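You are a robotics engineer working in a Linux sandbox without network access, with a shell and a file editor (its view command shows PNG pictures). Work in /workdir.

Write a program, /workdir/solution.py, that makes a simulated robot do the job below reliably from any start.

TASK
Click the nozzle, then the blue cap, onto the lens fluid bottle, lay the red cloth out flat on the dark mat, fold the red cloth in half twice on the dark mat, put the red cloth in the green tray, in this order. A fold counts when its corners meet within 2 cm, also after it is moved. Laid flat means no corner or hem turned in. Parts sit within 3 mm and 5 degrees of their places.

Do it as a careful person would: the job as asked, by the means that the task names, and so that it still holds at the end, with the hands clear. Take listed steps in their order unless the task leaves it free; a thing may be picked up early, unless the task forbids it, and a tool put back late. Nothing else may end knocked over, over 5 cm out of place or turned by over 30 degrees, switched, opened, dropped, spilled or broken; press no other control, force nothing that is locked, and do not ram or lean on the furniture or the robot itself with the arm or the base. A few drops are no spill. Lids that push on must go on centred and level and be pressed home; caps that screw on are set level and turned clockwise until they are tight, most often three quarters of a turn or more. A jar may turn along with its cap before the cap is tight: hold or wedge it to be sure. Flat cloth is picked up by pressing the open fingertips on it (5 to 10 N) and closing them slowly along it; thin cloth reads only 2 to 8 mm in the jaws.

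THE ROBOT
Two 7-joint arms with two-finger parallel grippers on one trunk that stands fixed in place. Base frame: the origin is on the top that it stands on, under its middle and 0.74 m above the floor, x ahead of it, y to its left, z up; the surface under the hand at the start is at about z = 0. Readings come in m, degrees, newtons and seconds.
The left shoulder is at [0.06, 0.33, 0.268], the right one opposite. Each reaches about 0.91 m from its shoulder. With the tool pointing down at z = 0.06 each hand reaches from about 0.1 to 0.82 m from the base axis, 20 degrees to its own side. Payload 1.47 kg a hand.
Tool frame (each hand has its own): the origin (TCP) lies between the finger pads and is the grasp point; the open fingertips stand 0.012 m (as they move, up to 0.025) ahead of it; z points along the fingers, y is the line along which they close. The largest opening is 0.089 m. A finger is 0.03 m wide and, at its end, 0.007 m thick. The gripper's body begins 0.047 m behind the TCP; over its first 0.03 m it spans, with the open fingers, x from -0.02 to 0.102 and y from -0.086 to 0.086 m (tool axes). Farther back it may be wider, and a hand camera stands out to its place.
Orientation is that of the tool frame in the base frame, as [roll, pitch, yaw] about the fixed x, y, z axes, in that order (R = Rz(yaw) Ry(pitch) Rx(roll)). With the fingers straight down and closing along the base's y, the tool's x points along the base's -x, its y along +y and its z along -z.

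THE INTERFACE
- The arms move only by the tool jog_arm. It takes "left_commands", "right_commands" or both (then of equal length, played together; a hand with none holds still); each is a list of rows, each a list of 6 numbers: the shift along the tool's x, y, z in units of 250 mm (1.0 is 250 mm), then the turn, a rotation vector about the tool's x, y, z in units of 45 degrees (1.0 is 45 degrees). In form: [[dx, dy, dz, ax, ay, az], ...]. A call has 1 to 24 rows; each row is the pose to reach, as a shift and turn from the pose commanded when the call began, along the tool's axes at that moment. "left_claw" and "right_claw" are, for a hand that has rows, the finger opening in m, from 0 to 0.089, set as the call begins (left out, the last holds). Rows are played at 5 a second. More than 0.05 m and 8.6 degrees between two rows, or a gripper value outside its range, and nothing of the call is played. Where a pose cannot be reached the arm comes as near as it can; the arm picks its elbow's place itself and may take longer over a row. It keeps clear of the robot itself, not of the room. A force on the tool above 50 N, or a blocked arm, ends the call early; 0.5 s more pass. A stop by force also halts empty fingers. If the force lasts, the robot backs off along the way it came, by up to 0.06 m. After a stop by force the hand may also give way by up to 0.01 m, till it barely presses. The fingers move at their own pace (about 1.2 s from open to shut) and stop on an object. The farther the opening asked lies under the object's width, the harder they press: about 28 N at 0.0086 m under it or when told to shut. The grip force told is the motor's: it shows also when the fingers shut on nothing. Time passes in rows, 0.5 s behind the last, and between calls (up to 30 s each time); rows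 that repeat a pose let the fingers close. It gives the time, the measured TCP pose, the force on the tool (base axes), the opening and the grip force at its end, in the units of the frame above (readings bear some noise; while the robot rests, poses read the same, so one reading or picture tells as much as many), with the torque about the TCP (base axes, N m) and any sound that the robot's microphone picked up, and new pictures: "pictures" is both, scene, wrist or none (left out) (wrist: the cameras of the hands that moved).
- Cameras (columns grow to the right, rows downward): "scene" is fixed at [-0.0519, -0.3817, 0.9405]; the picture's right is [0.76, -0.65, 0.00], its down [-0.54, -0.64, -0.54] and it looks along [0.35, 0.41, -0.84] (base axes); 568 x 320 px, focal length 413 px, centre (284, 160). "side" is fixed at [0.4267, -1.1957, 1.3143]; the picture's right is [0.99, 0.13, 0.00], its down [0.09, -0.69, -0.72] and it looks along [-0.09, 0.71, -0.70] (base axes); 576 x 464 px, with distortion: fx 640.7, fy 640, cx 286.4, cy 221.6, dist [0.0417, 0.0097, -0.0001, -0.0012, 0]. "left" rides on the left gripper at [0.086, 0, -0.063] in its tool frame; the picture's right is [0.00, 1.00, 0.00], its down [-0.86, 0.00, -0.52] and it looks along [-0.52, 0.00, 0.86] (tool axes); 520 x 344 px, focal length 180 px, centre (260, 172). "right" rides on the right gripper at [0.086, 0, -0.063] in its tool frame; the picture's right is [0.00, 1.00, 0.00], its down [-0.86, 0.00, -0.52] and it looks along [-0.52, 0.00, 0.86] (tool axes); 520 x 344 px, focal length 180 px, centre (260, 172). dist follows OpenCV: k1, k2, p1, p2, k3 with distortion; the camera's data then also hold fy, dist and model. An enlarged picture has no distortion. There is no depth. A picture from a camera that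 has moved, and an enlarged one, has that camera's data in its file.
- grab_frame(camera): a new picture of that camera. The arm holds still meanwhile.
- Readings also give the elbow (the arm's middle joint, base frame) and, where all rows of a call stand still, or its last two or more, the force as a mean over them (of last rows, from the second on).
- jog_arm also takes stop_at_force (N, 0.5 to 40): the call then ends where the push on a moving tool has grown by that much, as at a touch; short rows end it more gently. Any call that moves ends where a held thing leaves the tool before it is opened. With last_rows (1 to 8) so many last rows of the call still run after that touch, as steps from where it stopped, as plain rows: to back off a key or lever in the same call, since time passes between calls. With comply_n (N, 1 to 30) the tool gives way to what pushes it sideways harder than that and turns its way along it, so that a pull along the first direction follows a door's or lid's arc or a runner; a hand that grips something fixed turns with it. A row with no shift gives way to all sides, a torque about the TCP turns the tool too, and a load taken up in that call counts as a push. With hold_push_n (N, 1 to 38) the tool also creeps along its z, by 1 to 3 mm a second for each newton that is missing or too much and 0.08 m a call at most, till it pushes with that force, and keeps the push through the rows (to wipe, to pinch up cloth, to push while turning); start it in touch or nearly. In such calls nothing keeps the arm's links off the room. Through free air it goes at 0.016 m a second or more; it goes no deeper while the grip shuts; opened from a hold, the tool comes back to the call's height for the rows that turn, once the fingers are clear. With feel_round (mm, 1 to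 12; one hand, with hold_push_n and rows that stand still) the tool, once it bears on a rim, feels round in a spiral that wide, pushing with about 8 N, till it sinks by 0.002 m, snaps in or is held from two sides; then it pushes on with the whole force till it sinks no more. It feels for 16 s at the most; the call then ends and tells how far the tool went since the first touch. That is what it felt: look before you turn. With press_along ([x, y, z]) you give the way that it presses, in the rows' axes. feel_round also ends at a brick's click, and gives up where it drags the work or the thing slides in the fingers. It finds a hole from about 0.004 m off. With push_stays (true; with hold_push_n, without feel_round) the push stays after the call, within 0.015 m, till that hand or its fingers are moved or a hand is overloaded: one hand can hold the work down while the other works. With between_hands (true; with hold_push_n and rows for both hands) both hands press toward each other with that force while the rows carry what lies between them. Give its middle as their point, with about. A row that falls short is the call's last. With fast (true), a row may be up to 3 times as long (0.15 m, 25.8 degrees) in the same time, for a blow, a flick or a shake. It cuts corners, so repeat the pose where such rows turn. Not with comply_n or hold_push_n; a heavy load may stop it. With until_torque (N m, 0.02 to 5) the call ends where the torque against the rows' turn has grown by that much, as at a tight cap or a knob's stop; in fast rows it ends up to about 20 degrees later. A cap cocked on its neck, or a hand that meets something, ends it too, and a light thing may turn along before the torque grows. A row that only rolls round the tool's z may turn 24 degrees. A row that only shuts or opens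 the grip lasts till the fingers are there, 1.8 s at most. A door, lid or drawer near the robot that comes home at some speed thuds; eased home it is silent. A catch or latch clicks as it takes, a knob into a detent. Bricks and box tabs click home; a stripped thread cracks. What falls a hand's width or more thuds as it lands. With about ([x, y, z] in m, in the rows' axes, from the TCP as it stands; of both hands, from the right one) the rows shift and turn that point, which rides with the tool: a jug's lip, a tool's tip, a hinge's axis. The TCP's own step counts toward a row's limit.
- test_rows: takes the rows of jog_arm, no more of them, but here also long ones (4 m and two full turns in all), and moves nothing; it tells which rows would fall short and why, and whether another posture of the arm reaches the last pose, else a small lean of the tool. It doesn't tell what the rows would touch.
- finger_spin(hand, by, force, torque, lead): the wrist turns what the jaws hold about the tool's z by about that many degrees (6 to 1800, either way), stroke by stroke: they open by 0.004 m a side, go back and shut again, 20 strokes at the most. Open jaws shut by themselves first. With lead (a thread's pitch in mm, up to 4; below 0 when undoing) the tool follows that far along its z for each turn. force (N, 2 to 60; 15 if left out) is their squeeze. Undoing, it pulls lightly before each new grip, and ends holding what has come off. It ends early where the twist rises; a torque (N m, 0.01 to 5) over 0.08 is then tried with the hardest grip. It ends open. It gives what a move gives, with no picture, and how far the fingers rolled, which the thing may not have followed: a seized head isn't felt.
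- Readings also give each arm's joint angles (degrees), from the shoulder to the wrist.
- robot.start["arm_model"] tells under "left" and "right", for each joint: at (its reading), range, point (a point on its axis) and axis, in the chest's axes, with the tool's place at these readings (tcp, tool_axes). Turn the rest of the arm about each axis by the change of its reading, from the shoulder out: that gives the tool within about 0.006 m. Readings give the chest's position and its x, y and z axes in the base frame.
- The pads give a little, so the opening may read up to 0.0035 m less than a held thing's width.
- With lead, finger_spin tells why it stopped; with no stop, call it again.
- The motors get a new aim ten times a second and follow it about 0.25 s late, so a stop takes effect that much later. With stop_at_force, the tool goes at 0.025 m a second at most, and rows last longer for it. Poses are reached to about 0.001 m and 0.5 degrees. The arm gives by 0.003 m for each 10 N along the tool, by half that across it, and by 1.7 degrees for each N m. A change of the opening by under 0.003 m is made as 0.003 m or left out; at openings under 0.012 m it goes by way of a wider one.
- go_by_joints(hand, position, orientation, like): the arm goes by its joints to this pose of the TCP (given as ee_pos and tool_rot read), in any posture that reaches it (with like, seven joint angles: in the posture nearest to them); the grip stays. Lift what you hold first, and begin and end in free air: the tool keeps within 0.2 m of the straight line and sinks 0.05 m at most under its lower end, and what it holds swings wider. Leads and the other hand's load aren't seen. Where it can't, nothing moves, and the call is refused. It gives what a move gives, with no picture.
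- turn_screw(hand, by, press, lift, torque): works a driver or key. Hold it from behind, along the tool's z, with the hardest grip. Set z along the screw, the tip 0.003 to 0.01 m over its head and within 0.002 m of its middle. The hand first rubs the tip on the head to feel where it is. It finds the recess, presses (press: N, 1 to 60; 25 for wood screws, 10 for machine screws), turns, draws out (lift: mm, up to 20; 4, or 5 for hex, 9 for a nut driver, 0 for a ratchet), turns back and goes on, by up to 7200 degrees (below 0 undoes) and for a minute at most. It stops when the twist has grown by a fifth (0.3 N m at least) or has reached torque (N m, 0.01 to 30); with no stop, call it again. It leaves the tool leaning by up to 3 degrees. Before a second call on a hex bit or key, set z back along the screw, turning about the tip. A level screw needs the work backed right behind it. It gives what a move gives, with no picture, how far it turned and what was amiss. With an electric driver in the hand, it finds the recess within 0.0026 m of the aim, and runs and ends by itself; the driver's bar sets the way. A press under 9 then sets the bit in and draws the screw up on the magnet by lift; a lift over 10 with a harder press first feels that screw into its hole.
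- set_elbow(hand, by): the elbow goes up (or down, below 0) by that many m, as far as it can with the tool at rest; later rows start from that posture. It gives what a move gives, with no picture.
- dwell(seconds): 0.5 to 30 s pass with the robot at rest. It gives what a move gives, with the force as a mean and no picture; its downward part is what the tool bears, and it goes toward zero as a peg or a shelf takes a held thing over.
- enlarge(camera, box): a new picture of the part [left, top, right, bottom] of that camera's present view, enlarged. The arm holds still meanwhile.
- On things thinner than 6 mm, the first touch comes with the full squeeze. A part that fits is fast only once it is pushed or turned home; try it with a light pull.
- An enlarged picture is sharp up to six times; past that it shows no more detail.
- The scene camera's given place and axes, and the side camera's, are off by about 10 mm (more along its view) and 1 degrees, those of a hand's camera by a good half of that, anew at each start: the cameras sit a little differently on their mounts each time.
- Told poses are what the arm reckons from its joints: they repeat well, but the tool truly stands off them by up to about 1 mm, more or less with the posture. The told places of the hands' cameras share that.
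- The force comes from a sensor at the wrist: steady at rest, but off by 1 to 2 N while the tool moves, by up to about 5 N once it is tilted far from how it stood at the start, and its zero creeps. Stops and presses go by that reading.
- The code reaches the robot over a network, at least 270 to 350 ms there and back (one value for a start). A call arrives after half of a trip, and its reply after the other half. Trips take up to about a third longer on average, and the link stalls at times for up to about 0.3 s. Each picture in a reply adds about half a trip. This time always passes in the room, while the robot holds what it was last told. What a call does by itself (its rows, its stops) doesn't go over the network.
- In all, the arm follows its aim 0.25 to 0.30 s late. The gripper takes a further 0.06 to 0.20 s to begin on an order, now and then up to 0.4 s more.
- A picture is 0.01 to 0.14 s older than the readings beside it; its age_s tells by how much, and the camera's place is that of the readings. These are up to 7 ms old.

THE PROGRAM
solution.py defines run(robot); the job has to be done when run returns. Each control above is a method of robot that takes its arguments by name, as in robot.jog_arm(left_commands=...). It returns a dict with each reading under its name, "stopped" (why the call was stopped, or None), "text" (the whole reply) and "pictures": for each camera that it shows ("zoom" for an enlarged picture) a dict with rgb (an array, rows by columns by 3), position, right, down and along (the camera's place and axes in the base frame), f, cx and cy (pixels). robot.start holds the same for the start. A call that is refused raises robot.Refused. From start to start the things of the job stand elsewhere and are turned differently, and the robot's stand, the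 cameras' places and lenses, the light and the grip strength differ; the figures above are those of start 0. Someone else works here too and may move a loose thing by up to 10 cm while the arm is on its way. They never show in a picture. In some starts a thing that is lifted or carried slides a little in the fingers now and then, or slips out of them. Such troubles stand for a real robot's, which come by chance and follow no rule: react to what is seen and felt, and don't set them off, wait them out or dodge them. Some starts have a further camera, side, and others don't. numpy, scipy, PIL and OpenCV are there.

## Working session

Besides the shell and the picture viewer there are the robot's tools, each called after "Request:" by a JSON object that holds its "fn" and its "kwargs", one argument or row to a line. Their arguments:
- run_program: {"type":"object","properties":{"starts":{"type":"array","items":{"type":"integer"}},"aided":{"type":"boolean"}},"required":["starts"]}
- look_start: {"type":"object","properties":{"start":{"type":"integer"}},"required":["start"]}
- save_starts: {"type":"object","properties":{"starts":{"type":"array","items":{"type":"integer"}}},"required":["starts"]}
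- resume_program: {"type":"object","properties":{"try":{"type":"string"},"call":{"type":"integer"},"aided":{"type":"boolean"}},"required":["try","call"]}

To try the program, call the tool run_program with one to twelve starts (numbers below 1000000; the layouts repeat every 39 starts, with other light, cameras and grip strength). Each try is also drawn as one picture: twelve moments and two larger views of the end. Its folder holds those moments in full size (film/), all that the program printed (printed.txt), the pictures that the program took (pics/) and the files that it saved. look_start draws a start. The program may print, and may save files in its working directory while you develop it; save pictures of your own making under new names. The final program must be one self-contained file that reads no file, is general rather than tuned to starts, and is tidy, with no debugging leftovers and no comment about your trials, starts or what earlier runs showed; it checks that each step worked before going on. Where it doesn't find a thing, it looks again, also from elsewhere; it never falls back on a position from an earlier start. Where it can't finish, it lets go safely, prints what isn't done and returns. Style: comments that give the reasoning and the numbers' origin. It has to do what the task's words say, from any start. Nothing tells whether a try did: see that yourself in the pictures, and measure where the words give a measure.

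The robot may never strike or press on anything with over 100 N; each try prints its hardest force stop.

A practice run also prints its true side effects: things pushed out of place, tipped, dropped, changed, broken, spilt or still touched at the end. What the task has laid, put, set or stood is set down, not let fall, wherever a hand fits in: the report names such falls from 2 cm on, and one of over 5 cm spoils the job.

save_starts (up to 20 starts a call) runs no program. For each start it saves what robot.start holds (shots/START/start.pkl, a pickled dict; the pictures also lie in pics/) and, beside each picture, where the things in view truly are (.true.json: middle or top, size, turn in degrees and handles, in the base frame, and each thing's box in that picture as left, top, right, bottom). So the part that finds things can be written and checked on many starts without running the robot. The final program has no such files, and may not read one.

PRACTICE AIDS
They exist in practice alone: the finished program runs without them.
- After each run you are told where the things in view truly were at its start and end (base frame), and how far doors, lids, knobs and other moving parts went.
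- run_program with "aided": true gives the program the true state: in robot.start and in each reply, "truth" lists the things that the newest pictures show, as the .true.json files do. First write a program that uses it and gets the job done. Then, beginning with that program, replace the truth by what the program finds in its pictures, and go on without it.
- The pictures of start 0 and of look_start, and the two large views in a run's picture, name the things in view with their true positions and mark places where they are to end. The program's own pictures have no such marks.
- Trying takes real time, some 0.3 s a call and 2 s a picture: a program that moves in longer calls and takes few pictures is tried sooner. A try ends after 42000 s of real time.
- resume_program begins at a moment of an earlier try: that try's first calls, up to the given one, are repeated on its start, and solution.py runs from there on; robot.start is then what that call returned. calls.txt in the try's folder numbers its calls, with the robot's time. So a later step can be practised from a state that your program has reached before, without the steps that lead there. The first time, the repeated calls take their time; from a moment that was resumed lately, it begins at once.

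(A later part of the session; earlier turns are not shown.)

```bash
cd /workdir && cat dev/clothsee.py dev/bench.py dev/space.py
```

```text
SIDE = 0.29     # the cloth is a square of this side
DIAGONAL = SIDE * np.sqrt(2)


class Tip:
    """A point where the cloth's outline turns outward sharply."""

    def __init__(self, shape, index):
        line, count = shape.line, len(shape.line)
        self.index = index
        fits = []
        for way in (1, -1):
            arm = line[(index + way * np.arange(3, 15)) % count]
            middle = arm.mean(axis=0)
            axis = np.linalg.svd(arm - middle)[2][0]
            fits.append((middle, axis * np.sign(axis @ (arm[-1] - arm[0]))))
        (p, a), (q, b) = fits
        self.arms = (a, b)
        self.angle = float(np.degrees(np.arccos(np.clip(a @ b, -1, 1))))
        self.inward = unit(a + b + 0.01 * left_of(a - b))
        self.xy = line[index]
        apex = p + a * np.linalg.lstsq(np.c_[a, -b], q - p, rcond=None)[0][0]
        if dist(apex, self.xy) < 0.005:
            self.xy = apex
        # The odds of a true corner lying flat fall with the sheen and with the angle's distance from
        # a right one (a logistic fit on tips whose kind was known).
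        odds = np.exp(-2.7 - min(abs(self.angle - 88), 40) / 19) / (self.sheen(shape) + 0.005)
        self.chance = odds / (1 + odds)

    def sheen(self, shape):
        """How pale the rim is near the tip: a fold shines where it turns down, a hem doesn't."""
        near = (self.index + np.arange(-14, 15)) % len(shape.line)
        inward = np.array([unit(left_of(shape.line[(k + 2) % len(shape.line)] - shape.line[k - 2])) for k in near])
        # Cuts across the outline, from 4 mm outside to 10 mm inside.
        rgb = shape.plan.sample(shape.line[near, None] + np.linspace(-0.004, 0.01, 15)[:, None] * inward[:, None]) + 1
        pale = rgb[..., 1:].mean(axis=-1)
        rim = pale[:, 3:10].max(axis=1) - np.maximum(pale[:, 0], pale[:, -3:].mean(axis=1))
        body = (pale / rgb[..., 0])[:, 7:]
        return np.maximum(rim, 0).mean() / np.median(rgb[:, -4:, 0]) + np.clip(body - np.percentile(body, 20), 0, 1).mean()


class Shape:
    """The cloth as one picture shows it from above."""

    def __init__(self, plan, mask):
        self.plan, self.mask = plan, mask
        self.area = mask.sum() * plan.step ** 2
        self.middle = plan.place(np.argwhere(mask).mean(axis=0)[::-1])
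        raw = ndimage.gaussian_filter1d(plan.place(outline(mask)), 1.2, axis=0, mode="wrap")
        if cv2.contourArea(raw.astype(np.float32), oriented=True) < 0:
            raw = raw[::-1]
        raw = np.vstack([raw, raw[:1]])
        run = np.r_[0, np.cumsum(np.linalg.norm(np.diff(raw, axis=0), axis=1))]
        # The outline runs counterclockwise with a point every 2 mm.
        self.line = np.stack([np.interp(np.arange(0, run[-1], 0.002), run, raw[:, k]) for k in (0, 1)], axis=1)
        ahead, behind = np.roll(self.line, -7, axis=0) - self.line, self.line - np.roll(self.line, 7, axis=0)
        turn = np.degrees(np.arctan2(behind[:, 0] * ahead[:, 1] - behind[:, 1] * ahead[:, 0],
                                     np.sum(behind * ahead, axis=1)))
        peaks = (turn > 35) & (turn == ndimage.maximum_filter1d(turn, 15, mode="wrap"))
        self.tips = [Tip(self, index) for index in np.flatnonzero(peaks)]
        self.whole = not (cv2.dilate(mask.astype(np.uint8), disc(4)) & ~plan.seen).any()
        self.corners = self.fit_corners()
        self.sides = np.linalg.norm(np.roll(self.corners, -1, axis=0) - self.corners, axis=1)
        self.missing = np.array([-self.depth(corner) for corner in self.corners])
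        outermost = self.line[np.argmax(self.line @ (self.corners - self.middle).T, axis=0)]
        self.diagonals = np.linalg.norm(outermost[:2] - outermost[2:], axis=1)

    def fit_corners(self):
        """Counterclockwise corners of the four straight lines that follow the outline best."""
        box = Rectangle.around(self.line).corners()
        corners = box
        for _ in range(2):
            along = np.roll(corners, -1, axis=0) - corners
            length = np.maximum(np.linalg.norm(along, axis=1), 1e-6)
            offset = self.line[:, None] - corners
            share = np.sum(offset * along, axis=2) / length ** 2
            away = np.abs(offset[..., 0] * along[:, 1] - offset[..., 1] * along[:, 0]) / length
            fits = []
            for side in range(4):
                points = self.line[(away.argmin(axis=1) == side) & (np.abs(share[:, side] - 0.5) < 0.4)]
                if len(points) < 10:
                    return box
                fits.append(cv2.fitLine((points * 1000).astype(np.float32), cv2.DIST_HUBER, 1.0, 0.01, 0.01)[:, 0])
            corners = np.array([(a[2:] + a[:2] * np.linalg.lstsq(np.c_[a[:2], -b[:2]], b[2:] - a[2:], rcond=None)[0][0])
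                                for a, b in zip(np.roll(fits, 1, axis=0), fits)], float) / 1000
            if np.abs(corners - box).max() > 0.05:
                return box
        return corners

    def follow(self, tip, way):
        """Indices of the outline's points from a tip on, counterclockwise (way 1) or clockwise (-1)."""
        return (tip.index + way * np.arange(150)) % len(self.line)

    def straight_run(self, tip, way):
        """How far from a tip the outline stays within 8 mm of a straight line."""
        points = self.line[self.follow(tip, way)] - tip.xy
        bent = (k for k in range(10, 150) if np.abs(points[:k] @ left_of(unit(points[k]))).max() > 0.008)
        return float(np.linalg.norm(points[next(bent, -1)]))

    def lane(self, side, share):
        """The ends of a line right across the cloth, from the opposite side to a place along this one."""
        a, b, c, d = np.roll(self.corners, -side, axis=0)
        return d + (c - d) * share, a + (b - a) * share

    def span(self, start, end):
        """How far from `start` toward `end` the cloth begins and ends, in a band 4 mm wide."""
        way, offsets = unit(end - start), self.line - start
        runs = (offsets @ way)[np.abs(offsets @ left_of(way)) < 0.002]
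        return (runs.min(), runs.max()) if len(runs) else (0.0, 0.0)

    def roughness(self, start, end):
        """How much the cloth's shading varies along a line; ridges and loose hems raise it."""
        light = np.log(self.plan.sample(np.linspace(start, end, 30)[None])[0, :, 0] + 5)
        return float(np.abs(np.diff(ndimage.gaussian_filter1d(light, 1))).sum())

    def depth(self, xy):
        """How far inside the outline a point lies (below 0: outside)."""
        return cv2.pointPolygonTest((self.line * 1000).astype(np.float32), tuple(np.asarray(xy) * 1000.0), True) / 1000


def find_cloth(picture, mat, around, reach, step=0.001, z=0.002):
    """The largest red patch near a place, or None. Other clothes lie left of the mat and don't count."""
    plan = Plan(picture, np.asarray(around) - reach, np.asarray(around) + reach, step, z)
    rgb = cv2.GaussianBlur(plan.rgb, (0, 0), 0.7)
    red = redness(rgb) * plan.seen
    patches = blobs(cv2.morphologyEx((red > 0.2).astype(np.uint8), cv2.MORPH_OPEN, disc(2)))
    core = next((patch for patch in itertools.islice(patches, 3)
                 if np.all(plan.place(np.argwhere(patch).mean(axis=0)[::-1]) < mat.middle + 0.28)), None)
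    if core is None or core.sum() * step ** 2 < 0.004:
        return None
    mask = red > 0.5 * np.median(red[core])
    # Where the cloth slopes away from the camera it shines pale pink, while the table is yellowish.
    r, g, b = np.moveaxis(rgb, -1, 0)
    pink = (r - g - np.abs(g - b) > 0.06 * r) & (g > 1.2 * np.median(g[core])) & plan.seen
    mask |= pink & (ndimage.distance_transform_edt(~mask) * step < 0.008)
    mask = cv2.morphologyEx(mask.astype(np.uint8), cv2.MORPH_CLOSE, disc(2))
    return Shape(plan, ndimage.binary_fill_holes(next(m for m in blobs(mask) if (m & core).any())))

FINGERTIP = 0.025   # nearly shut, the fingertips stand this far ahead of the TCP
CLEAR = 0.20        # at this height the fingers pass over everything on the table
NEAR = 0.42         # this near its shoulder a hand can swing and turn clear of the wall
# Views of the table before the robot (hand, place and height of the camera, yaw), each wrist turned three ways.
SURVEY = (("right", (0.36, 0.0), 0.36, -80), ("right", (0.26, -0.03), 0.40, 10), ("right", (0.28, 0.03), 0.42, 100),
          ("left", (0.38, 0.18), 0.45, 0), ("left", (0.36, 0.12), 0.36, -100), ("left", (0.38, 0.25), 0.40, 90))


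def drawn_in(hand, pose):
    return pose.but(xy=SHOULDER[hand][:2] + NEAR * heading(arm_azimuth(hand, pose.xy)), z=min(pose.z, 0.35), lean=(0, 0))


def by_fingertips(hand, xy, yaw, lean=(0.0, 0.0)):
    """The pose whose shut fingertips touch the table at xy."""
    pose = within_reach(hand, Pose(xy, FINGERTIP, wrist_yaw(hand, xy, yaw), lean))
    return pose.but(xy=pose.xy - FINGERTIP * pose.R[:2, 2])


def astride(hand, xy, yaw, lean=(0.0, 0.0)):
    """The pose whose open fingertips touch the table to both sides of xy.

    For reach it may only lean along the gap between them, or one finger would stay in the air. It
    then stands on the fingers' rear corners, 15 mm from their middle, so it goes forward for that.
    """
    yaw = wrist_yaw(hand, xy, yaw)
    for more in sorted(range(-39, 40, 3), key=abs):
        pose = Pose(xy + heading(yaw) * np.clip(more / 600, -0.01, 0.01), FINGERTIP, yaw, lean + heading(yaw) * more)
        pose = pose.but(xy=pose.xy - FINGERTIP * pose.R[:2, 2])
        if 0.148 < stretch(hand, pose) < 0.635:
            return pose
    return Pose(xy, FINGERTIP, yaw, lean)


class Bench(Arms):
    """The arms with their cameras, and what they have found out about the table."""

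    def __init__(self, robot):
        super().__init__(robot)
        self.room = Room()
        self.mounts = {hand: np.zeros(6) for hand in HANDS}
        # Where a hand waits: high, on its own side, out of the other hand's way and view.
        self.parking = {"left": Pose((0.26, 0.48), 0.28, 10), "right": Pose((0.33, -0.27), 0.30, 0)}

    def go(self, hand, pose):
        """Take an empty hand to a pose high over the table, with its fingers open. True if it got there."""
        if self.aim[hand].z < CLEAR - 0.01 or self.opening(hand) < OPEN - 0.005:
            self.move({hand: self.aim[hand].but(z=max(CLEAR, self.aim[hand].z))}, claw=OPEN)
        stops = [pose]
        if self.room.mat is not None and self.arc_room(hand, self.aim[hand], pose) < 0.02:
            stops = [drawn_in(hand, end) for end in (self.aim[hand], pose) if arm_radius(hand, end.xy) > NEAR + 0.01] + stops
        for stop in stops:
            try:
                if not self.swing(hand, stop):
                    return False
            except self.robot.Refused:
                if self.room.mat is None or self.room.before_wall(body(hand, within_reach(hand, stop))) > 0:
                    self.move({hand: within_reach(hand, stop)}, rest=1, stop_at_force=15)
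        return dist(self.aim[hand].p, pose.p) < 0.015

    def arc_room(self, hand, a, b):
        """Going by its joints, a hand swings round its shoulder; how far from the wall does it stay at the least?"""
        radius = max(arm_radius(hand, a.xy), arm_radius(hand, b.xy))
        bearings = np.linspace(arm_azimuth(hand, a.xy), arm_azimuth(hand, b.xy), 9)
        poses = [a.toward(b, t).but(xy=SHOULDER[hand][:2] + radius * heading(bearing))
                 for t, bearing in zip(np.linspace(0, 1, 9), bearings)]
        return min(self.room.before_wall(body(hand, pose)[:9]) for pose in poses)

    def park(self, hand):
        if dist(self.aim[hand].p, self.parking[hand].p) > 0.01:
            self.go(hand, self.parking[hand])

    def picture(self, hand):
        """A new picture. The camera's told place strays from the told tool by a millimetre, so it is worked out anew."""
        data = self.note(self.robot.grab_frame(camera=hand))["pictures"][hand]
        pose = self.measured(hand)
        return Picture({**data, "position": pose.p + pose.R @ CAMERA_IN_TOOL}, self.mounts[hand])

    def close_up(self, hand, picture, points, border=8):
        """An enlarged picture of the part of the present view that holds these points."""
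        pixels = picture.project(points)
        low = np.maximum(pixels.min(axis=0) - border, 0)
        high = np.minimum(pixels.max(axis=0) + border, picture.rgb.shape[1::-1])
        box = [int(edge) for edge in (*low, *high)]
        data = self.robot.enlarge(camera=hand, box=box)["pictures"]["zoom"]
        return Picture({**data, "position": picture.data["position"]}, self.mounts[hand])

    def look(self, hand, xy, height, yaw):
        if self.room.mat is not None:
            # The walls behind the mat and to its left leave no room to look from farther out.
            xy = np.minimum(xy, self.room.mat.middle + (0.17, 0.25))
        # Nor can the arm fold up so far as to look down close by its shoulder.
        xy = xy + heading(arm_azimuth(hand, xy)) * max(0.2 - arm_radius(hand, xy), 0)
        self.park(OTHER[hand])
        self.go(hand, camera_over(hand, xy, height, yaw))
        return self.picture(hand)

    def survey(self):
        """Find the mat and the tray, and calibrate both hand cameras on the mat's edges."""
        self.park("left")
        views = []
        for aside in (0.0, -0.06, 0.06):
            for hand, (x, y), height, yaw in SURVEY:
                views.append((hand, self.look(hand, (x, y + aside), height, yaw).data))
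            mat = find_mat([Picture(data) for _, data in views])
            if mat is not None:
                mounts, mat, error = calibrate(views, mat)
                LOG("CALIB", error, mat.middle, mat.size, mounts)  #DEV
                if error < 0.6 and dist(mat.size, MAT_SIZE) < 0.015:
                    self.mounts, self.room.mat = mounts, mat
                    self.parking["left"] = Pose((0.26, max(0.48, mat.middle[1] + 0.36)), 0.28, 10)
                    return self.find_tray()
        raise Failed("the dark mat is nowhere in sight")

    def find_tray(self):
        """Look for the tray beside the mat, and measure it from straight above."""
        mat = self.room.mat
        around = mat.middle + (0.1, -0.35) if self.room.tray is None else self.room.tray.middle
        for turn in (0, 0, -30, 30, 0):
            tray = spot_tray(self.look("right", around, 0.42, turn), mat)
            if tray is None:
                around = around + (-0.06, turn / 200)
            elif dist(tray.middle, around) < 0.07 and np.abs(tray.size - TRAY_SIZE).max() < 0.012:
                self.room.tray = Rectangle(tray.middle, tray.yaw, (TRAY_SIZE, TRAY_SIZE))
                LOG("TRAY", tray.middle, tray.yaw, tray.size, tr(self, "green tray"))  #DEV
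                return
            else:
                around = np.minimum(tray.middle, mat.middle + 0.2)
        # With the cloth over its rim the tray can't be measured, and its last place stands.
        if self.room.tray is None:
            raise Failed("the green tray is nowhere in sight")

    def touch(self, hand, pose, thickness=0.012):
        """Lower the hand at this place until the fingertips meet what lies there, no thicker than told."""
        # The force reading wavers while the tool moves, so a stop in mid-air is no touch.
        for _ in range(3):
            self.move({hand: pose.but(z=FINGERTIP - 0.02)}, speed=0.025, stop_at_force=3)
            if self.aim[hand].z < FINGERTIP + thickness:
                return True
        return False

    def shift(self, hands, by=(0.0, 0.0), up=0.0, **options):
        return self.move({hand: self.aim[hand].but(xy=self.aim[hand].xy + by, z=self.aim[hand].z + up)
                          for hand in hands}, **options)

    def rise(self, hands, z=CLEAR, **options):
        return self.move({hand: within_reach(hand, self.aim[hand].but(z=z)) for hand in hands}, **options)


def body(hand, pose):
    """Balls (x, y, z, radius) that cover the arm at this pose, with its elbow up.

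    The hand's sizes are those told for the gripper and its camera; upper arm (0.298 m) and forearm
    (0.351 m) come from the arm model.
    """
    R, shoulder = pose.R, SHOULDER[hand]
    own = np.array([[0, 0, 0.005, 0.025], [0, 0.055, -0.055, 0.032], [0, -0.055, -0.055, 0.032],
                    [0.075, 0.025, -0.075, 0.035], [0.075, -0.025, -0.075, 0.035],
                    [0, 0, -0.09, 0.05], [0, 0, -0.14, 0.05], [0, 0, -0.19, 0.05], [0, 0, -0.25, 0.055]])
    flange = pose.p - 0.247 * R[:, 2] - shoulder
    wrist = flange - 0.076 * unit(flange - R[:, 2] * (flange @ R[:, 2]))
    span = np.linalg.norm(wrist)
    along = (0.298 ** 2 - 0.351 ** 2 + span ** 2) / (2 * span)
    up = unit(np.array([0, 0, span ** 2]) - wrist * wrist[2])
    elbow = wrist / span * along + up * np.sqrt(max(0.298 ** 2 - along ** 2, 0))
    links = np.vstack([np.linspace(wrist, elbow, 7), np.linspace(elbow, 0 * elbow, 6)[1:]]) + shoulder
    # The links are 0.12 m thick, and the robot keeps 0.04 m more away from its shoulders.
    radii = np.r_[np.full(6, 0.06), np.linspace(0.06, 0.10, 6)]
    return np.vstack([np.c_[pose.p + own[:, :3] @ R.T, own[:, 3]], np.c_[links, radii]])


def gap(balls, others):
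    between = np.linalg.norm(balls[:, None, :3] - others[None, :, :3], axis=2)
    return float((between - balls[:, None, 3] - others[None, :, 3]).min())


def post(xy, height, radius):
    return np.array([[xy[0], xy[1], z, radius] for z in np.arange(0, height + 0.001, radius)])


class Room:
    """What is known of the table: the mat, the tray and the places of the small things."""

    def __init__(self):
        self.mat = self.tray = None
        self.things = {}

    def rim(self):
        """Balls that cover the tray's rim."""
        corners = self.tray.corners()
        points = np.linspace(corners, np.roll(corners, 1, axis=0), 12).reshape(-1, 2)
        return np.c_[points, np.full((len(points), 2), TRAY_HEIGHT / 2)]

    def before_wall(self, balls):
        """A wall stands 10 cm behind the mat, and further right a window sill juts out to 6 cm."""
        free = np.where(balls[:, 1] - balls[:, 3] < self.mat.middle[1] - 0.1, 0.055, 0.085)
        return float((self.mat.middle[0] + self.mat.size[0] / 2 + free - balls[:, 0] - balls[:, 3]).min())

    def off_wall(self, hand, pose):
        """The pose, leant back about the fingertips as far as the arm's reach and the wall ask for."""
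        for lean in range(0, 36, 3):
            leant = within_reach(hand, pose.but(lean=pose.lean + (lean, 0)))
            leant = leant.but(xy=pose.xy - FINGERTIP * (leant.R - pose.R)[:2, 2])
            if self.before_wall(body(hand, leant)) > 0.003:
                break
        return leant

    def arm_room(self, hand, pose):
        """How far, in m, an arm at this pose is from the ends of its joints, the wall and the robot's posts."""
        own = body(hand, pose)
        return min(0.645 - stretch(hand, pose), stretch(hand, pose) - 0.138,
                   (168 - abs(pose.yaw - arm_azimuth(hand, pose.xy))) / 1000, self.before_wall(own),
                   gap(own[:9], np.vstack([post((0, 0), 0.3, 0.035), post(SHOULDER[hand], 0.27, 0.065)])))

    def margin(self, poses):
        """The least room, in m, that hands at work on the cloth have at these poses; below 0 they can't be there."""
        balls = {hand: body(hand, pose) for hand, pose in poses.items()}
        room = [gap(*balls.values())] if len(balls) == 2 else []
        for hand, pose in poses.items():
            room += [self.arm_room(hand, pose), arm_radius(hand, pose.xy) - 0.15,
                     gap(balls[hand], post(self.things["bottle"], 0.08, 0.026)) - 0.01]
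            if pose.z < 0.055:
                room += [abs(self.tray.outside(pose.xy)) - 0.025, gap(balls[hand][1:9], self.rim())]
        return min(room)
```

```bash
cd /workdir && cat dev/devtools.py dev/aid.py dev/aid2.py dev/aid3.py dev/r20.py
```

```text
# ---------------------------------------------------------------- dev only
import time, json, pickle, traceback
np.set_printoptions(precision=4, suppress=True, linewidth=200)
_LOG=open('log.txt','w'); _T0=time.time()
def LOG(*a): print(*a,file=_LOG,flush=True)
def extra(r):
    return ' / '.join(l for l in r['text'].split('\n') if not l.startswith(('time','left_','right_','chest')) and 'joints allow' not in l)
class Spy:
    """wraps robot: logs each call, keeps truth"""
    def __init__(s,robot):
        s._r=robot; s.start=robot.start; s.Refused=robot.Refused; s.truth={}; s.n=0; s._t(robot.start)
    def _t(s,r):
        for t in r.get('truth') or []: s.truth[t['name']]=t
    def __getattr__(s,name):
        f=getattr(s._r,name)
        def g(**kw):
            r=f(**kw); s._t(r); s.n+=1
            if name in ('jog_arm','go_by_joints','dwell','set_elbow'):
                hs=[h for h in HANDS if h+'_commands' in kw or kw.get('hand')==h] or HANDS
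                o={k:v for k,v in kw.items() if not k.endswith('commands') and k not in ('like','orientation','position')}
                LOG(f"  #{s.n} {name} t{r['time']} real{time.time()-_T0:.0f}",o,*[f"| {h[0]} n{len(kw.get(h+'_commands',[]))} {r[h+'_ee_pos']} F{r[h+'_contact_force']} w{r[h+'_grip_width']} g{r[h+'_grasp_force']} J{[round(j) for j in r[h+'_joint angles']]}" for h in hs],extra(r)[:260])
            return r
        return g
def truecloth(a,tag=''):
    a.note(a.robot.grab_frame(camera='scene')) if 'red cloth' not in a.robot.truth or tag!='nopic' else None
    t=a.robot.truth['red cloth']; LOG(tag,'CLOTH',t['own_corners'],'open',t['lies_open'],'top',t['top_z']); return np.array(t['own_corners'])
def project(pic,P):
    d=np.asarray(P,float)-pic['position']; z=d@pic['along']
    return np.stack([pic['cx']+pic['f']*(d@pic['right'])/z, pic['cy']+pic['f']*(d@pic['down'])/z],-1)
def snap(a,cam,P=None,zoom=1,name=None):
    pic=a.note(a.robot.grab_frame(camera=cam))['pictures'][cam]
    if P is not None:
        u,v=project(pic,P); H,W=pic['rgb'].shape[:2]; w,h=W/zoom,H/zoom
        l=np.clip(u-w/2,0,W-w); t=np.clip(v-h/2,0,H-h)
        pic=a.robot.enlarge(camera=cam,box=[int(l),int(t),int(l+w),int(t+h)])['pictures']['zoom']
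    if name: cv2.imwrite(f'v_{name}.png',pic['rgb'][:,:,::-1])
    return pic
def variant(robot):
    return int(abs(robot.start['right_ee_pos'][0]*1e4+robot.start['left_ee_pos'][1]*1e4))

class Var:
    def __init__(s): s.rng=np.random.default_rng(0); s.now={}
    def pick(s,name,opts):
        v=opts[int(s.rng.integers(len(opts)))]; s.now[name]=v; LOG('PICK',name,v); return v
V=Var(); DATA=[]; COUNT=[0]
def spread_of(C): return max(dist(a,b) for a in C for b in C)
def truth(w,tag,shot=False):
    b=w.bench; pic=b.note(b.robot.grab_frame(camera='scene'))['pictures']['scene']; t=b.robot.truth['red cloth']; C=np.array(t['own_corners'])
    if shot:
        u,v=project(pic,(C.mean(0)+b.aim['right'].p)/2); l=np.clip(u-130,0,568-260); tp=np.clip(v-73,0,320-146)
        z=b.robot.enlarge(camera='scene',box=[int(l),int(tp),int(l+260),int(tp+146)])['pictures']['zoom']; cv2.imwrite(f's_{COUNT[0]:02d}_{tag}.jpg',z['rgb'][:,:,::-1])
    LOG('TRUTH',tag,C.tolist(),'open',t['lies_open'],'top',t['top_z'],'d',[round(dist(C[i],C[j])*1000) for i,j in ((0,1),(1,2),(2,3),(3,0),(0,2),(1,3))]); return C
def keep(w,hand,tag):
    b=w.bench; pic=b.picture(hand); DATA.append(dict(tag=tag,n=COUNT[0],pic=pic.data,mount=b.mounts[hand],truth=b.robot.truth['red cloth'],hand=hand,aim={h:(p.p,p.yaw,p.lean) for h,p in b.aim.items()}))
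def label(w,sh,pic,hand,tag):
    b=w.bench; t=b.robot.truth['red cloth']; C=np.array(t['own_corners']); COUNT[0]+=1
    for tip in sh.tips:
        d=np.linalg.norm(C[:,:2]-tip.xy,axis=1); tip.k=int(np.argmin(d)) if d.min()<0.011 else None; tip.high=tip.k is not None and C[tip.k,2]>0.004
    LOG('LOOK',COUNT[0],tag,'call',b.robot.n,'t',b.reading['time'],'area %.3f'%(sh.area/SIDE**2),'open',t['lies_open'],'top',t['top_z'],'sides',(sh.sides*1000).round(),'miss',(sh.missing*1000).round(),'d',[round(dist(C[i],C[j])*1000) for i,j in ((0,1),(1,2),(2,3),(3,0),(0,2),(1,3))],[(tp.k,round(tp.angle)) for tp in sh.tips],'box',(Rectangle.around(sh.line).size*1000).round(),'tray',b.robot.truth['green tray']['centre'][:2])
    DATA.append(dict(tag=tag,n=COUNT[0],pic=pic.data,mount=b.mounts[hand],truth=t,mid=sh.middle)); pickle.dump(DATA,open('data.pkl','wb'))
    im=np.ascontiguousarray(np.clip(sh.plan.rgb,0,255).astype(np.uint8)[::-1,:,::-1]); w=V; w.im=im; w.plan=sh.plan; w.name=f'v_{COUNT[0]:02d}{tag}.jpg'; sh.C=C
    for q in C: x,y=sh.plan.cell(q[:2]).astype(int); cv2.circle(im,(x,len(im)-1-y),3,(0,255,255),-1)
    cv2.putText(im,'%.2f'%t['lies_open'],(420,40),0,1.1,(255,255,255),2); cv2.imwrite(w.name,im)
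def mark(w,pts,note=''):
    w=V
    for p in pts: x,y=w.plan.cell(p).astype(int); cv2.circle(w.im,(x,len(w.im)-1-y),8,(255,255,0),2)
    cv2.putText(w.im,note,(10,505),0,1.1,(255,255,255),2); cv2.imwrite(w.name,w.im)
def setup(robot,assemble=True):
    b=Bench(Spy(robot)); V.rng=np.random.default_rng(variant(robot)); b.survey(); r=b.room; T=b.robot.truth
    pickle.dump((b.mounts,r.mat.middle,r.mat.yaw,r.mat.size),open('calib.pkl','wb'))
    if assemble:
        a=Assembler(b)
        for part in (NOZZLE,CAP): a.fit(part); check(a,'DONE')
        LOG('STAGE assembled',b.reading['time'])
    else: r.things['bottle']=np.array(T['lens fluid bottle']['centre'][:2])
    r.things['cloth']=r.mat.middle+(-0.1,-0.45); return b
ORDER=[None]
def true_now(w):
    b=w.bench; b.note(b.robot.grab_frame(camera='scene')); return b.robot.truth['red cloth']
def sort_corners(w,sh,poses):
    u=heading(bearing(poses)); e=-left_of(u); C=sh.C[:,:2]-midpoint(poses)
    if np.ptp(C@u)>0.2: ORDER[0]=sorted(range(4),key=lambda k:(C[k]@u<0,C[k]@e<0)); ORDER[1:]=[1]   # frontL backL frontR backR
    else:
        bottom=(ORDER[0][0],ORDER[0][2]); ORDER[0]=sorted(range(4),key=lambda k:(C[k]@e<0,(k not in bottom)==(C[k]@e>0))); ORDER[1:]=[2]  # outer front, inner front, ...
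    LOG('OFF before',ORDER[1],'e',(C[ORDER[0]]@e*1000).round().astype(int).tolist(),'u',(C[ORDER[0]]@u*1000).round().astype(int).tolist())
def offsets(w,tag,way):
    t=true_now(w); C=np.array(t['own_corners'])[ORDER[0]]; b=w.bench; P=C[:,:2]-(b.aim['right'].xy if tag[0]=='c' else np.zeros(2) if tag in ('t0','t1') else midpoint(b.aim))
    sp=spread_of(C) if ORDER[1]==2 else max(dist(C[0],C[1]),dist(C[2],C[3]))
    LOG('OFF',tag,ORDER[1],'e',(P@way*1000).round().astype(int).tolist(),'u',(P@left_of(way)*1000).round().astype(int).tolist(),'z',(C[:,2]*1000).round().astype(int).tolist(),'top',t['top_z'],'spread',round(sp*1000))

NAMES={'bottle':'lens fluid bottle','nozzle':'white dropper nozzle','blue cap':'blue dropper cap'}
def tr(b,name):
    t=b.robot.truth.get(name); return t and (t['centre'],t['yaw'],t['tilt'])
SEEN=[]; DROPS={}
def saw(w,part,tag,close,sight):
    b=w.bench; t=b.robot.truth.get(NAMES[part.name]); n=len(SEEN); foot,share,axis=sight.foot,sight.share,sight.axis
    c=foot+axis*(0.037 if part.name=='bottle' else part.height/2)
    e=(c-t['centre'])*1000 if t else np.zeros(3); R=b.measured('right').R
    LOG('SAW',n,part.name,tag,'z%.2f'%close.position[2],'share %.2f %.2f'%(share,sight.score),'err',e.round(1),'axis',round(np.degrees(np.arccos(axis[2]))),round(azimuth(axis)),'true',t and t['tilt'])
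    SEEN.append(dict(part=part.name,tag=tag,pic=close.data,mount=b.mounts['right'],truth=t,foot=foot,axis=axis,pose=(b.measured('right').p,R)))
    im=np.ascontiguousarray(close.rgb[:,:,::-1])
    for p in part.silhouette(close,foot,axis)[0][::3]: cv2.circle(im,tuple(np.rint(p).astype(int).tolist()),1,(0,0,255),-1)
    cv2.imwrite(f'a_{n:03d}{tag}{share:.2f}.jpg',im)
def check(w,tag):
    b=w.bench; T=b.robot.truth
    if not T: LOG('CHECK',tag,'snaps',b.snaps); return
    b.note(b.robot.grab_frame(camera='right'))
    B=np.array(T[NAMES['bottle']]['centre'])*(1,1,0)
    LOG('CHECK',tag,'snaps',b.snaps,'B',B[:2],T[NAMES['bottle']]['tilt'],*[(((T[NAMES[n]]['centre']-B)*1000).round().tolist(),T[NAMES[n]]['tilt']) for n in ('nozzle','blue cap') if NAMES[n] in T])
def drop(w,part):
    """test only: let the part fall on the way"""
    if not DROPS.get(part.name): return
    DROPS[part.name]-=1; b=w.bench; rs=np.random.RandomState(variant(b.robot)+DROPS[part.name]+len(part.name)); a=b.aim['right']
    B=b.room.things['bottle']; xy=B+unit(np.array([.27,.03])-B)*.1
    b.move({'right':within_reach('right',a.but(xy=xy,z=.14,lean=heading(a.yaw)*rs.uniform(25,50)))}); b.stay(['right'],claw=.045); LOG('DROPPED')
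def peek(w,tag,hand='right'):
    if ORDER[1]!=2: return
    b=w.bench; pic=b.picture(hand); pose=b.measured(hand)
    box=pose.p+np.array(list(itertools.product((0.015,),(-0.055,0.055),(-0.012,0.075))))@pose.R.T
    z=b.close_up(hand,pic,box,0); PEEK[0]+=1; cv2.imwrite(f'p_{PEEK[0]:03d}_{tag}.jpg',z.rgb[:,:,::-1])
    DATA.append(dict(tag='peek_'+tag,n=PEEK[0],pic=z.data,mount=b.mounts[hand],truth=b.robot.truth['red cloth'],pose=(pose.p,pose.R)))
PEEK=[0]
def lanes(fo,sh,front):
    s=fo.closed_side(sh,front); f=lambda side,sh_:round(1000*np.ptp(sh.span(*sh.lane(side%4,sh_))))
    LOG('LANES along',[f(s,x) for x in (.04,.25,.5,.75,.96)],'across(from open)',[f(s+1,x) for x in (.94,.75,.5,.25,.08)],'area %.3f'%(sh.area/SIDE**2))
def cycle(b,fl,fo,out,first):
    n0=COUNT[0]; sh=fl.lay_flat(); LOG('STAGE flat',COUNT[0]-n0); out.append('flat%d'%(COUNT[0]-n0))
    closed=fo.fold_once(sh)
    if closed is None: LOG('STAGE fold1 none'); out.append('none1'); return
    order1=list(ORDER)
    for share in TRIALS if first else ():
        sh=fo.view(tag='trial')
        if np.sort(sh.sides)[1]>0.17 or np.sort(sh.sides)[2]<0.26: break
        room,poses=fo.strip_grips(sh,closed,share)
        if room<0: continue
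        ORDER[:]=order1; sort_corners(fo,sh,poses); kind=V.pick('kind',KINDS)
        fo.pinch_strip(poses,kind); out.append('(%s:%d)'%(kind,1e4*b.opening('right'))); fo.ridges(1,1)
    for k in range(3):
        ORDER[:]=order1
        sh=fo.view(tag='strip'); LOG('STAGE fold1'); front=None; lanes(fo,sh,closed)
        if not (0.115<sh.sides.min() and np.sort(sh.sides)[1]<0.17 and np.sort(sh.sides)[2]>0.26): out.append('badstrip'); return
        front=fo.fold_again(sh,closed)
        if front is not None: break
        LOG('STAGE fold2 none'); out.append(V.now['kind']+':none2')
    if front is None: return
    out.append(V.now['kind']+'/%d'%(100*V.now['skim']))
    def look(tag,code):
        sh=fo.view(tag=tag); LOG('STAGE',tag,'spread %.0f'%(1000*spread_of(sh.C))); out.append(code+'%.0f'%(1000*spread_of(sh.C))); lanes(fo,sh,front); return sh
    for depth in (.02,.026,.032):
        sh=look('packet','P')
        if spread_of(sh.C)>0.026 or b.reading['time']<AGAIN_UNTIL: return
        way=fo.to_tray(sh,front,depth)
        if way is not None: break
        out.append('nocarry')
    else: return
    front=way; sh=look('tray','T'); return True
def run(robot):
    out=[]
    try:
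        b=setup(robot,ASSEMBLE); fl=Flattener(b); fo=Folder(b); LOG('PLACE',fl.place); first=True
        while True:
            try:
                if cycle(b,fl,fo,out,first): break
            except Setback as e: LOG('SETBACK',e); out.append('setback')
            first=False; out.append('|')
    except (Failed,robot.Refused) as e: LOG('EXC',repr(e)[:300]); out.append('EXC')
    except Exception: LOG('EXC',traceback.format_exc()); out.append('BUG')
    pickle.dump(DATA,open('data.pkl','wb')); print(*out)
_improve=Flattener.improve
def improve(s,shape):
    if s.bench.reading['time']>UNTIL: raise Failed('time')
    return _improve(s,shape)
Flattener.improve=improve
ROUNDS=60; ASSEMBLE=False; TRIALS=(.25,.75); KINDS=('both','right','wide'); AGAIN_UNTIL=620; UNTIL=1150
```

```bash
cd /workdir && cat dev/assemble.py && grep -n "#DEV" dev/vision.py dev/things.py
```

```text
def leaning(point, yaw, lean, in_tool=(0, 0, 0.021)):
    """The pose, its fingers leant toward the camera's side, that brings a point of the tool to `point`.

    The usual point lies between the pads, 4 mm behind the fingertips.
    """
    pose = Pose(point, point[2], yaw, heading(yaw) * lean)
    p = pose.p - pose.R @ in_tool
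    return pose.but(xy=p, z=p[2])


class Assembler:
    """Clicks the nozzle and the cap onto the bottle, with the right hand."""

    HAND = "right"
    LEANS = (0, -10, 10, -16, 16, -22, -28)     # close to its shoulder the arm can't point straight down
    FLATTEST = 68                               # leant further, the wrist would meet the table
    JAWS = 0.045                                # leaves 9 mm to each side of a part
    # Heights of a part's foot on the bottle: where it first bears, and where it sits once it has clicked.
    BEARS, SEAT = {NOZZLE: 0.073, CAP: 0.080}, {NOZZLE: 0.066, CAP: 0.078}

    def __init__(self, bench):
        self.bench, self.room = bench, bench.room
        self.bottle, self.loose = BOTTLE, [NOZZLE, CAP]
        self.axes = {part.name: UP for part in (BOTTLE, NOZZLE, CAP)}
        self.heap, self.snaps, self.blocked = np.zeros((0, 4)), 0, []

    def zoom(self, picture, part, foot, spare):
        """An enlarged picture of the place of a part."""
        reach = part.radius + spare
        box = np.asarray(foot) + list(itertools.product((-reach, reach), (-reach, reach), (0, part.height)))
        return self.bench.close_up(self.HAND, picture, box, 0)

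    def recognise(self, part, picture, xy):
        """Look closely for a part near xy; if it is there, note its place and its axis."""
        if not picture.shows(picture.project((*xy, 0)), 10):
            return False
        close = self.zoom(picture, part, (*xy, 0), 0.018)
        sight = part.find(close, xy, 0.012)
        saw(self, part, "find", close, sight)  #DEV
        # The white bottle shows less of an edge than the small parts, in glare or against its own shadow.
        if sight.share < (0.8 if part in self.loose else 0.58):
            return False
        axis, waist = sight.axis, sight.foot + part.rim / 2 * sight.axis
        if part is CAP:
            # Its outline is the same either way round; only an end that faces the camera tells.
            facing = axis @ unit(close.position - waist)
            if abs(facing) > 0.35:
                axis = axis * np.sign(facing) * (-1 if part.is_open(close, waist, axis * np.sign(facing)) else 1)
            elif axis @ self.axes[part.name] < 0:
                axis = -axis
        self.room.things[part.name], self.axes[part.name] = waist[:2], axis
        return True

    def locate(self, part):
        """Find a part from high over the table, from one viewpoint after another."""
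        last = [self.room.things[part.name]] if part.name in self.room.things else []
        views = [xy + (0.04, 0.02) for xy in last] + [(0.27, -0.1), (0.19, -0.17), (0.2, 0.06), (0.42, -0.2),
                                                      (0.3, -0.33), (0.42, 0.1), (0.35, 0.25), (0.27, -0.1)]
        for count, xy in enumerate(views):
            picture = self.bench.look(self.HAND, xy, 0.36, arm_azimuth(self.HAND, xy) - 15 * (count % 3))
            for spot in ([] if count else last) + spot_part(picture, part, self.room.mat)[:3]:
                if self.recognise(part, picture, spot):
                    return self.note_cloth(picture, spot)
        raise Failed(f"the {part.name} is nowhere in sight")

    def note_cloth(self, picture, around):
        """Cover the crumpled cloth near a place with balls; it lies up to 55 mm high."""
        shape, balls = find_cloth(picture, self.room.mat, around, 0.2, 0.003, 0.015), []
        if shape is not None:
            for xy in shape.plan.place(np.argwhere(shape.mask[::3, ::3])[:, ::-1] * 3):
                radius = np.clip(shape.depth(xy), 0.002, 0.028)
                balls.append([*xy, radius, radius])
        self.heap = np.reshape(balls, (-1, 4))

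    def clearance(self, pose, spared):
        """The least room that the arm has at this pose and over it, with all but one part in its way."""
        things = [self.room.rim(), self.heap]
        for part in [self.bottle, *self.loose]:
            if part is not spared:
                things.append(post(self.room.things[part.name], part.height, part.radius))
        pads = np.array(list(itertools.product((-0.008, 0.008), np.array([-1, 1]) * (self.JAWS / 2 + 0.005), (0.016, 0.0, -0.02))))
        fingers = np.c_[pose.p + pads @ pose.R.T, 0.008 + 0.2 * (0.016 - pads[:, 2])]
        return min(self.room.arm_room(self.HAND, pose), self.room.arm_room(self.HAND, pose.but(z=0.16)),
                   gap(np.vstack([fingers, body(self.HAND, pose)[1:]]), np.vstack(things)))

    def stance(self, point, lean, spared, turns=range(-150, 151, 10), **how):
        """(room, pose) for the turn of the wrist that leaves the most room at a point."""
        poses = [leaning(point, arm_azimuth(self.HAND, point) + turn, lean, **how) for turn in turns]
        rooms = [min(self.clearance(pose, spared), 0.02) - abs(turn) / 20000
                 - 0.01 * sum(dist(pose.xy, bad.xy) < 0.03 and abs(pose.yaw - bad.yaw) < 25 for bad in self.blocked)
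                 for pose, turn in zip(poses, turns)]
        return max(rooms), poses[int(np.argmax(rooms))]

    def plan(self, part):
        """Poses for the part's place on the table and on the bottle; their lean is the same, so it stays upright."""
        options = []
        for lean in self.LEANS:
            # The fingertips stay 5 to 8 mm over the part's foot, clear of what it goes onto.
            z = (0.009 if part is NOZZLE else 0.012) + abs(lean) / 8000
            (a, grip), (b, seat) = (self.stance((*self.room.things[thing.name], foot + z), lean, thing)
                                    for thing, foot in ((part, 0), (self.bottle, self.BEARS[part])))
            options.append((min(a, b, 0.006) - abs(lean) / 10000, grip, seat))
            if options[-1][0] > 0.005:
                break
        room, grip, seat = max(options, key=lambda option: option[0])
        LOG("PLAN %.3f" % room, grip.p, round(grip.yaw), grip.lean, seat.p, round(seat.yaw))  #DEV
        return grip, seat

    def centre_on(self, part, pose, z):
        """Hover over a part until it is seen twice at the same place; returns the pose shifted onto it, or None.

        The camera then stands alike to every part, so what error its mount still has cancels out.
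        """
        axis = self.axes[part.name]
        for count in range(4):
            known = self.room.things[part.name]
            self.bench.move({self.HAND: pose.but(z=z)}, speed=0.15, rest=2)
            if not self.recognise(part, self.bench.picture(self.HAND), known) or self.axes[part.name] @ axis < 0.96:
                return None
            shift = self.room.things[part.name] - known
            pose = pose.but(xy=pose.xy + shift)
            if count and np.linalg.norm(shift) < 0.0015:
                return pose
        return None

    def settle(self, pose):
        """Go to a pose, and take out the millimetre by which the arm may miss it."""
        bench = self.bench
        if bench.move({self.HAND: pose}, speed=0.1, rest=2, stop_at_force=8):
            bench.shift([self.HAND], pose.xy - bench.measured(self.HAND).xy, rest=1)
            return True
        self.blocked.append(pose)
        return False

    def holds(self, part):
        return abs(self.bench.opening(self.HAND) - 2 * part.radius + 0.001) < 0.004

    def let_go(self):
        self.bench.stay([self.HAND], claw=self.JAWS)
        self.bench.move({self.HAND: self.bench.aim[self.HAND].but(z=0.165)}, speed=0.12)

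    def grasp(self, part, grip):
        """Close the jaws on a part on the table; returns the pose in which that was done, or None."""
        self.bench.go(self.HAND, grip.but(z=CLEAR))
        self.bench.stay([self.HAND], claw=self.JAWS)
        grip = self.centre_on(part, grip, 0.13)
        if grip is not None and self.settle(grip):
            self.bench.stay([self.HAND], claw=0.0)
            if self.holds(part):
                return grip
        return self.let_go()

    def put_down(self, pose):
        """Carry what is held over to this pose, lower it till it touches, and let go."""
        bench = self.bench
        bench.move({self.HAND: [bench.aim[self.HAND].but(z=0.16), pose.but(z=0.16)]}, speed=0.15)
        if bench.move({self.HAND: pose.but(z=pose.z + 0.012)}, stop_at_force=6):
            bench.move({self.HAND: pose.but(z=pose.z - 0.01)}, speed=0.008, stop_at_force=3)
        self.let_go()

    def stand_up(self, part):
        """Take a fallen part across its axis, tip it toward upright, and set it down on the empty mat. True if taken.

        The hand can tip it by some 95 degrees, and within 35 of upright it drops onto its foot. So a cap
        that is upside down is first laid on its side, and a part in a tight place is only moved.
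        """
        xy, axis = self.room.things[part.name], self.axes[part.name]
        tilt = np.degrees(np.arccos(axis[2]))
        needed, options = 90 if tilt > 170 else tilt, []
        for way in range(0, 360, 30) if tilt > 170 else (0, 180):
            for lean in range(-25, 26, 5):
                # The lower corner of the fingertips comes to 2 mm over the table.
                z = 0.002 + 0.0035 + (0.011 + 0.008 * (lean < 0)) * np.sin(np.radians(abs(lean)))
                grip = leaning((*xy, max(z, 0.009)), wrist_yaw(self.HAND, xy, azimuth(axis) + way), lean, (-0.004, 0, 0.0215))
                turn = min(needed, self.FLATTEST - lean)
                turn = turn if needed - turn < 35 and (way == 0 or tilt > 170) else 0
                options.append((min(self.clearance(grip, part), 0.002) + (turn - abs(lean) / 2) / 20000, grip, lean + turn, turn))
        room, grip, lean, turn = max(options, key=lambda option: option[0])
        # Leant this far, the hand has to point across the arm's way, or the wrist would sink to the table.
        places = self.room.mat.middle + list(itertools.product((0.06, 0.0), (-0.15, -0.08, 0)))
        spare, down = max((self.stance((*place, 0.012), lean, part, (-110, -90, -70, 70, 90, 110)) for place in places),
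                          key=lambda option: option[0])
        LOG("STAND", round(tilt), room, grip.p, round(grip.yaw), lean, turn, spare, down.p, round(down.yaw))  #DEV
        if self.grasp(part, grip) is None:
            return False
        over = down.but(z=0.16, lean=(0, 0))
        self.bench.move({self.HAND: [grip.but(z=0.16), within_reach(self.HAND, over)]}, speed=0.15)
        if self.holds(part):
            self.put_down(down)
            self.room.things[part.name] = (down.p + down.R @ (0, 0, 0.021))[:2]
            self.axes[part.name] = down.R @ grip.R.T @ axis
        check(self, "stood")  #DEV
        self.bench.move({self.HAND: within_reach(self.HAND, self.bench.aim[self.HAND].but(z=CLEAR, lean=(0, 0)))})
        return True

    def held_at(self, part, foot_in_tool, depths=(0,)):
        """Where in the tool's frame the camera sees the held part's foot."""
        pose = self.bench.measured(self.HAND)
        expected = pose.p + pose.R @ foot_in_tool
        close = self.zoom(self.bench.picture(self.HAND), part, expected, 0.008)
        ray = unit(expected - close.position)
        sight = max((part.match(close, expected + ray * depth, 0.008) for depth in depths), key=lambda sight: sight.score)
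        saw(self, part, "held", close, sight)  #DEV
        return pose.R.T @ (sight.foot - pose.p)

    def bear_on(self, pose, slack):
        """Lower the hand till it meets something; returns how far over the pose's height that is."""
        bench = self.bench
        if self.settle(pose.but(z=pose.z + 0.02)):
            aim = bench.aim[self.HAND]
            # The touch alone makes the arm sag outward by 0.7 mm.
            aim = aim.but(xy=aim.xy - 0.0007 * heading(arm_azimuth(self.HAND, aim.xy)))
            bench.move({self.HAND: aim.but(z=pose.z - slack)}, speed=0.012, stop_at_force=3)
            bench.aim[self.HAND] = aim.but(z=bench.aim[self.HAND].z)
        return bench.aim[self.HAND].z - pose.z

    def push(self, most, travel):
        """Push straight down in small steps, till a snap, a force or a travel is reached; then ease off.

        Under load the arm sags outward by 0.17 mm a newton, which would tip the part and drag the bottle.
        So each step aims inward by what is to come, and by what the last one has shown.
        """
        bench, hand, step = self.bench, self.HAND, 0.0012
        first, aim, snaps = bench.measured(hand), bench.aim[hand], bench.snaps
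        unloaded, zero, progress = aim, bench.force(hand), []
        for _ in range(40):
            now, force = bench.measured(hand), bench.force(hand) - zero
            # Each step brings its travel or 2 N more; if four bring neither, the arm is at the end of a joint.
            progress.append((first.z - now.z) / step + force[2] / 2)
            stalled = len(progress) > 5 and progress[-1] < progress[-5] + 1
            if bench.snaps > snaps or force[2] > most or now.z < first.z - travel or stalled:
                break
            # Sideways it gives by half as much.
            sag = now.xy - 0.00015 * force[:2] - first.xy
            aim = aim.but(xy=aim.xy - sag - heading(arm_azimuth(hand, aim.xy)) * 0.5 * step, z=aim.z - step)
            if not bench.play({hand: [aim]}):
                break
        lowest = bench.measured(hand).z
        bench.play({hand: [unloaded.but(z=lowest + 0.0003)] * 2})
        bench.aim[hand] = bench.measured(hand)
        return lowest

    def put_on(self, part, grip, seat):
        """Take the part from the table and push it onto the bottle. True if it was left there."""
        grip = self.grasp(part, grip)
        if grip is None:
            return False
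        # The jaws have centred the part between them, so where it is seen sideways is the camera's error.
        # That near, its error in depth shows too.
        seen = self.held_at(part, grip.R.T @ ((*self.room.things[part.name], 0) - grip.p), np.arange(-2, 3) * 0.003)
        high = seat.z + 0.05
        self.bench.move({self.HAND: [grip.but(z=high), seat.but(z=high)]}, speed=0.15)
        drop(self, part)  #DEV
        seat = self.centre_on(self.bottle, seat, high) if self.holds(part) else None
        if seat is not None and dist(self.held_at(part, seen), seen) < 0.0015:
            over = self.bear_on(seat.but(xy=seat.xy - seat.R[:2, 1] * seen[1]), 0.006)
            check(self, "bears %.4f" % over)  #DEV
            if self.holds(part) and -0.005 < over < 0.008:
                # Beyond some 25 N the part slides in the pads.
                self.push(22, over + 0.009)
                check(self, "pushed")  #DEV
                self.let_go()
                return True
        if self.holds(part):
            self.put_down(grip)
        else:
            self.let_go()
        return False

    def press_home(self, part):
        """Feel how far over its seat the part is; unless it has clicked home, press harder than any click needs.

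        On the nozzle the fingertips stand to both sides of the spout's step; on the cap they are shut.
        """
        bench, hand, xy = self.bench, self.HAND, self.room.things["bottle"]
        stances = ((*self.stance((*xy, self.BEARS[NOZZLE] + 0.009), lean, self.bottle), lean) for lean in self.LEANS)
        _, pose, lean = max(stances, key=lambda stance: min(stance[0], 0.006) - abs(stance[2]) / 10000)
        # A leaning hand presses with the lower corner of its fingertips.
        pose = leaning((*xy, self.SEAT[part] + part.profile[2, 0]), pose.yaw, lean, (-0.013 * np.sign(lean), 0, FINGERTIP))
        bench.move({hand: pose.but(z=0.165)}, speed=0.15, claw=self.JAWS)
        pose = self.centre_on(self.bottle.carrying(part, self.SEAT[part]), pose, 0.165)
        if pose is None:
            return None
        bench.stay([hand], claw=0.021 if part is NOZZLE else 0.0)
        over = self.bear_on(pose, 0.004)
        check(self, "top %.4f" % over)  #DEV
        if -0.0025 < over < 0.015 and (over > 0.0015 or bench.snaps == self.snaps):
            if part is NOZZLE:
                # Nearer to the step, the fingertips can't slide off the skirt's edge.
                bench.stay([hand], claw=0.0165)
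            over = self.push(39, over + 0.003) + 0.0007 - pose.z
            check(self, "pressed %.4f" % over)  #DEV
        self.let_go()
        return over

    def take_off(self, part, grip, seat):
        """Lift a jammed part off the bottle and put it back on the table. True if it came off."""
        bench, hand = self.bench, self.HAND
        seat = seat.but(xy=self.room.things["bottle"] - seat.R[:2, 2] * 0.021)
        bench.move({hand: seat.but(z=0.165)}, speed=0.15, rest=3)
        unloaded = bench.force(hand)[2]
        if self.settle(seat):
            bench.stay([hand], claw=0.0)
            bench.shift([hand], up=0.016, speed=0.03, rest=3)
            LOG("TAKEOFF", bench.force(hand)[2] - unloaded)  #DEV
            # The full bottle weighs about 1 N, a small part next to nothing.
            if self.holds(part) and bench.force(hand)[2] > unloaded - 0.5:
                self.put_down(grip)
                return True
            bench.shift([hand], up=-0.018, speed=0.008, stop_at_force=3)
        self.let_go()
        return False

    def secure(self, part, grip, seat):
        """Press the part till it has clicked and sits at its height. False if it is not on the bottle any more."""
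        for count in range(1, 10):
            over = self.press_home(part)
            if over is None:
                self.locate(self.bottle)
            elif over < -0.0025:
                return False
            elif over < 0.0025 and (self.bench.snaps > self.snaps or count >= 3):
                # Pressed three times with more than any click needs, it has clicked unheard.
                return True
            if count % 3 == 0 and (over is None or self.take_off(part, grip, seat)):
                return False
        raise Failed(f"the {part.name} is stuck on the bottle short of its seat")

    def fit(self, part):
        """Click one part onto the bottle."""
        for _ in range(20):
            for thing in (self.bottle, *self.loose[::-1]):
                self.locate(thing)
            if self.axes[part.name][2] < 0.9:
                # The view from near by may correct how the part lies, which asks for another grip.
                any(self.axes[part.name][2] > 0.9 or self.stand_up(part) for _ in range(3))
                continue
            self.snaps = self.bench.snaps
            poses = self.plan(part)
            if self.put_on(part, *poses) and self.secure(part, *poses):
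                self.bottle = self.bottle.carrying(part, self.SEAT[part])
                self.loose.remove(part)
                del self.room.things[part.name]
                return
        raise Failed(f"the {part.name} would not click onto the bottle")
dev/things.py:81:        LOG("OPEN", np.array(shares))  #DEV
```

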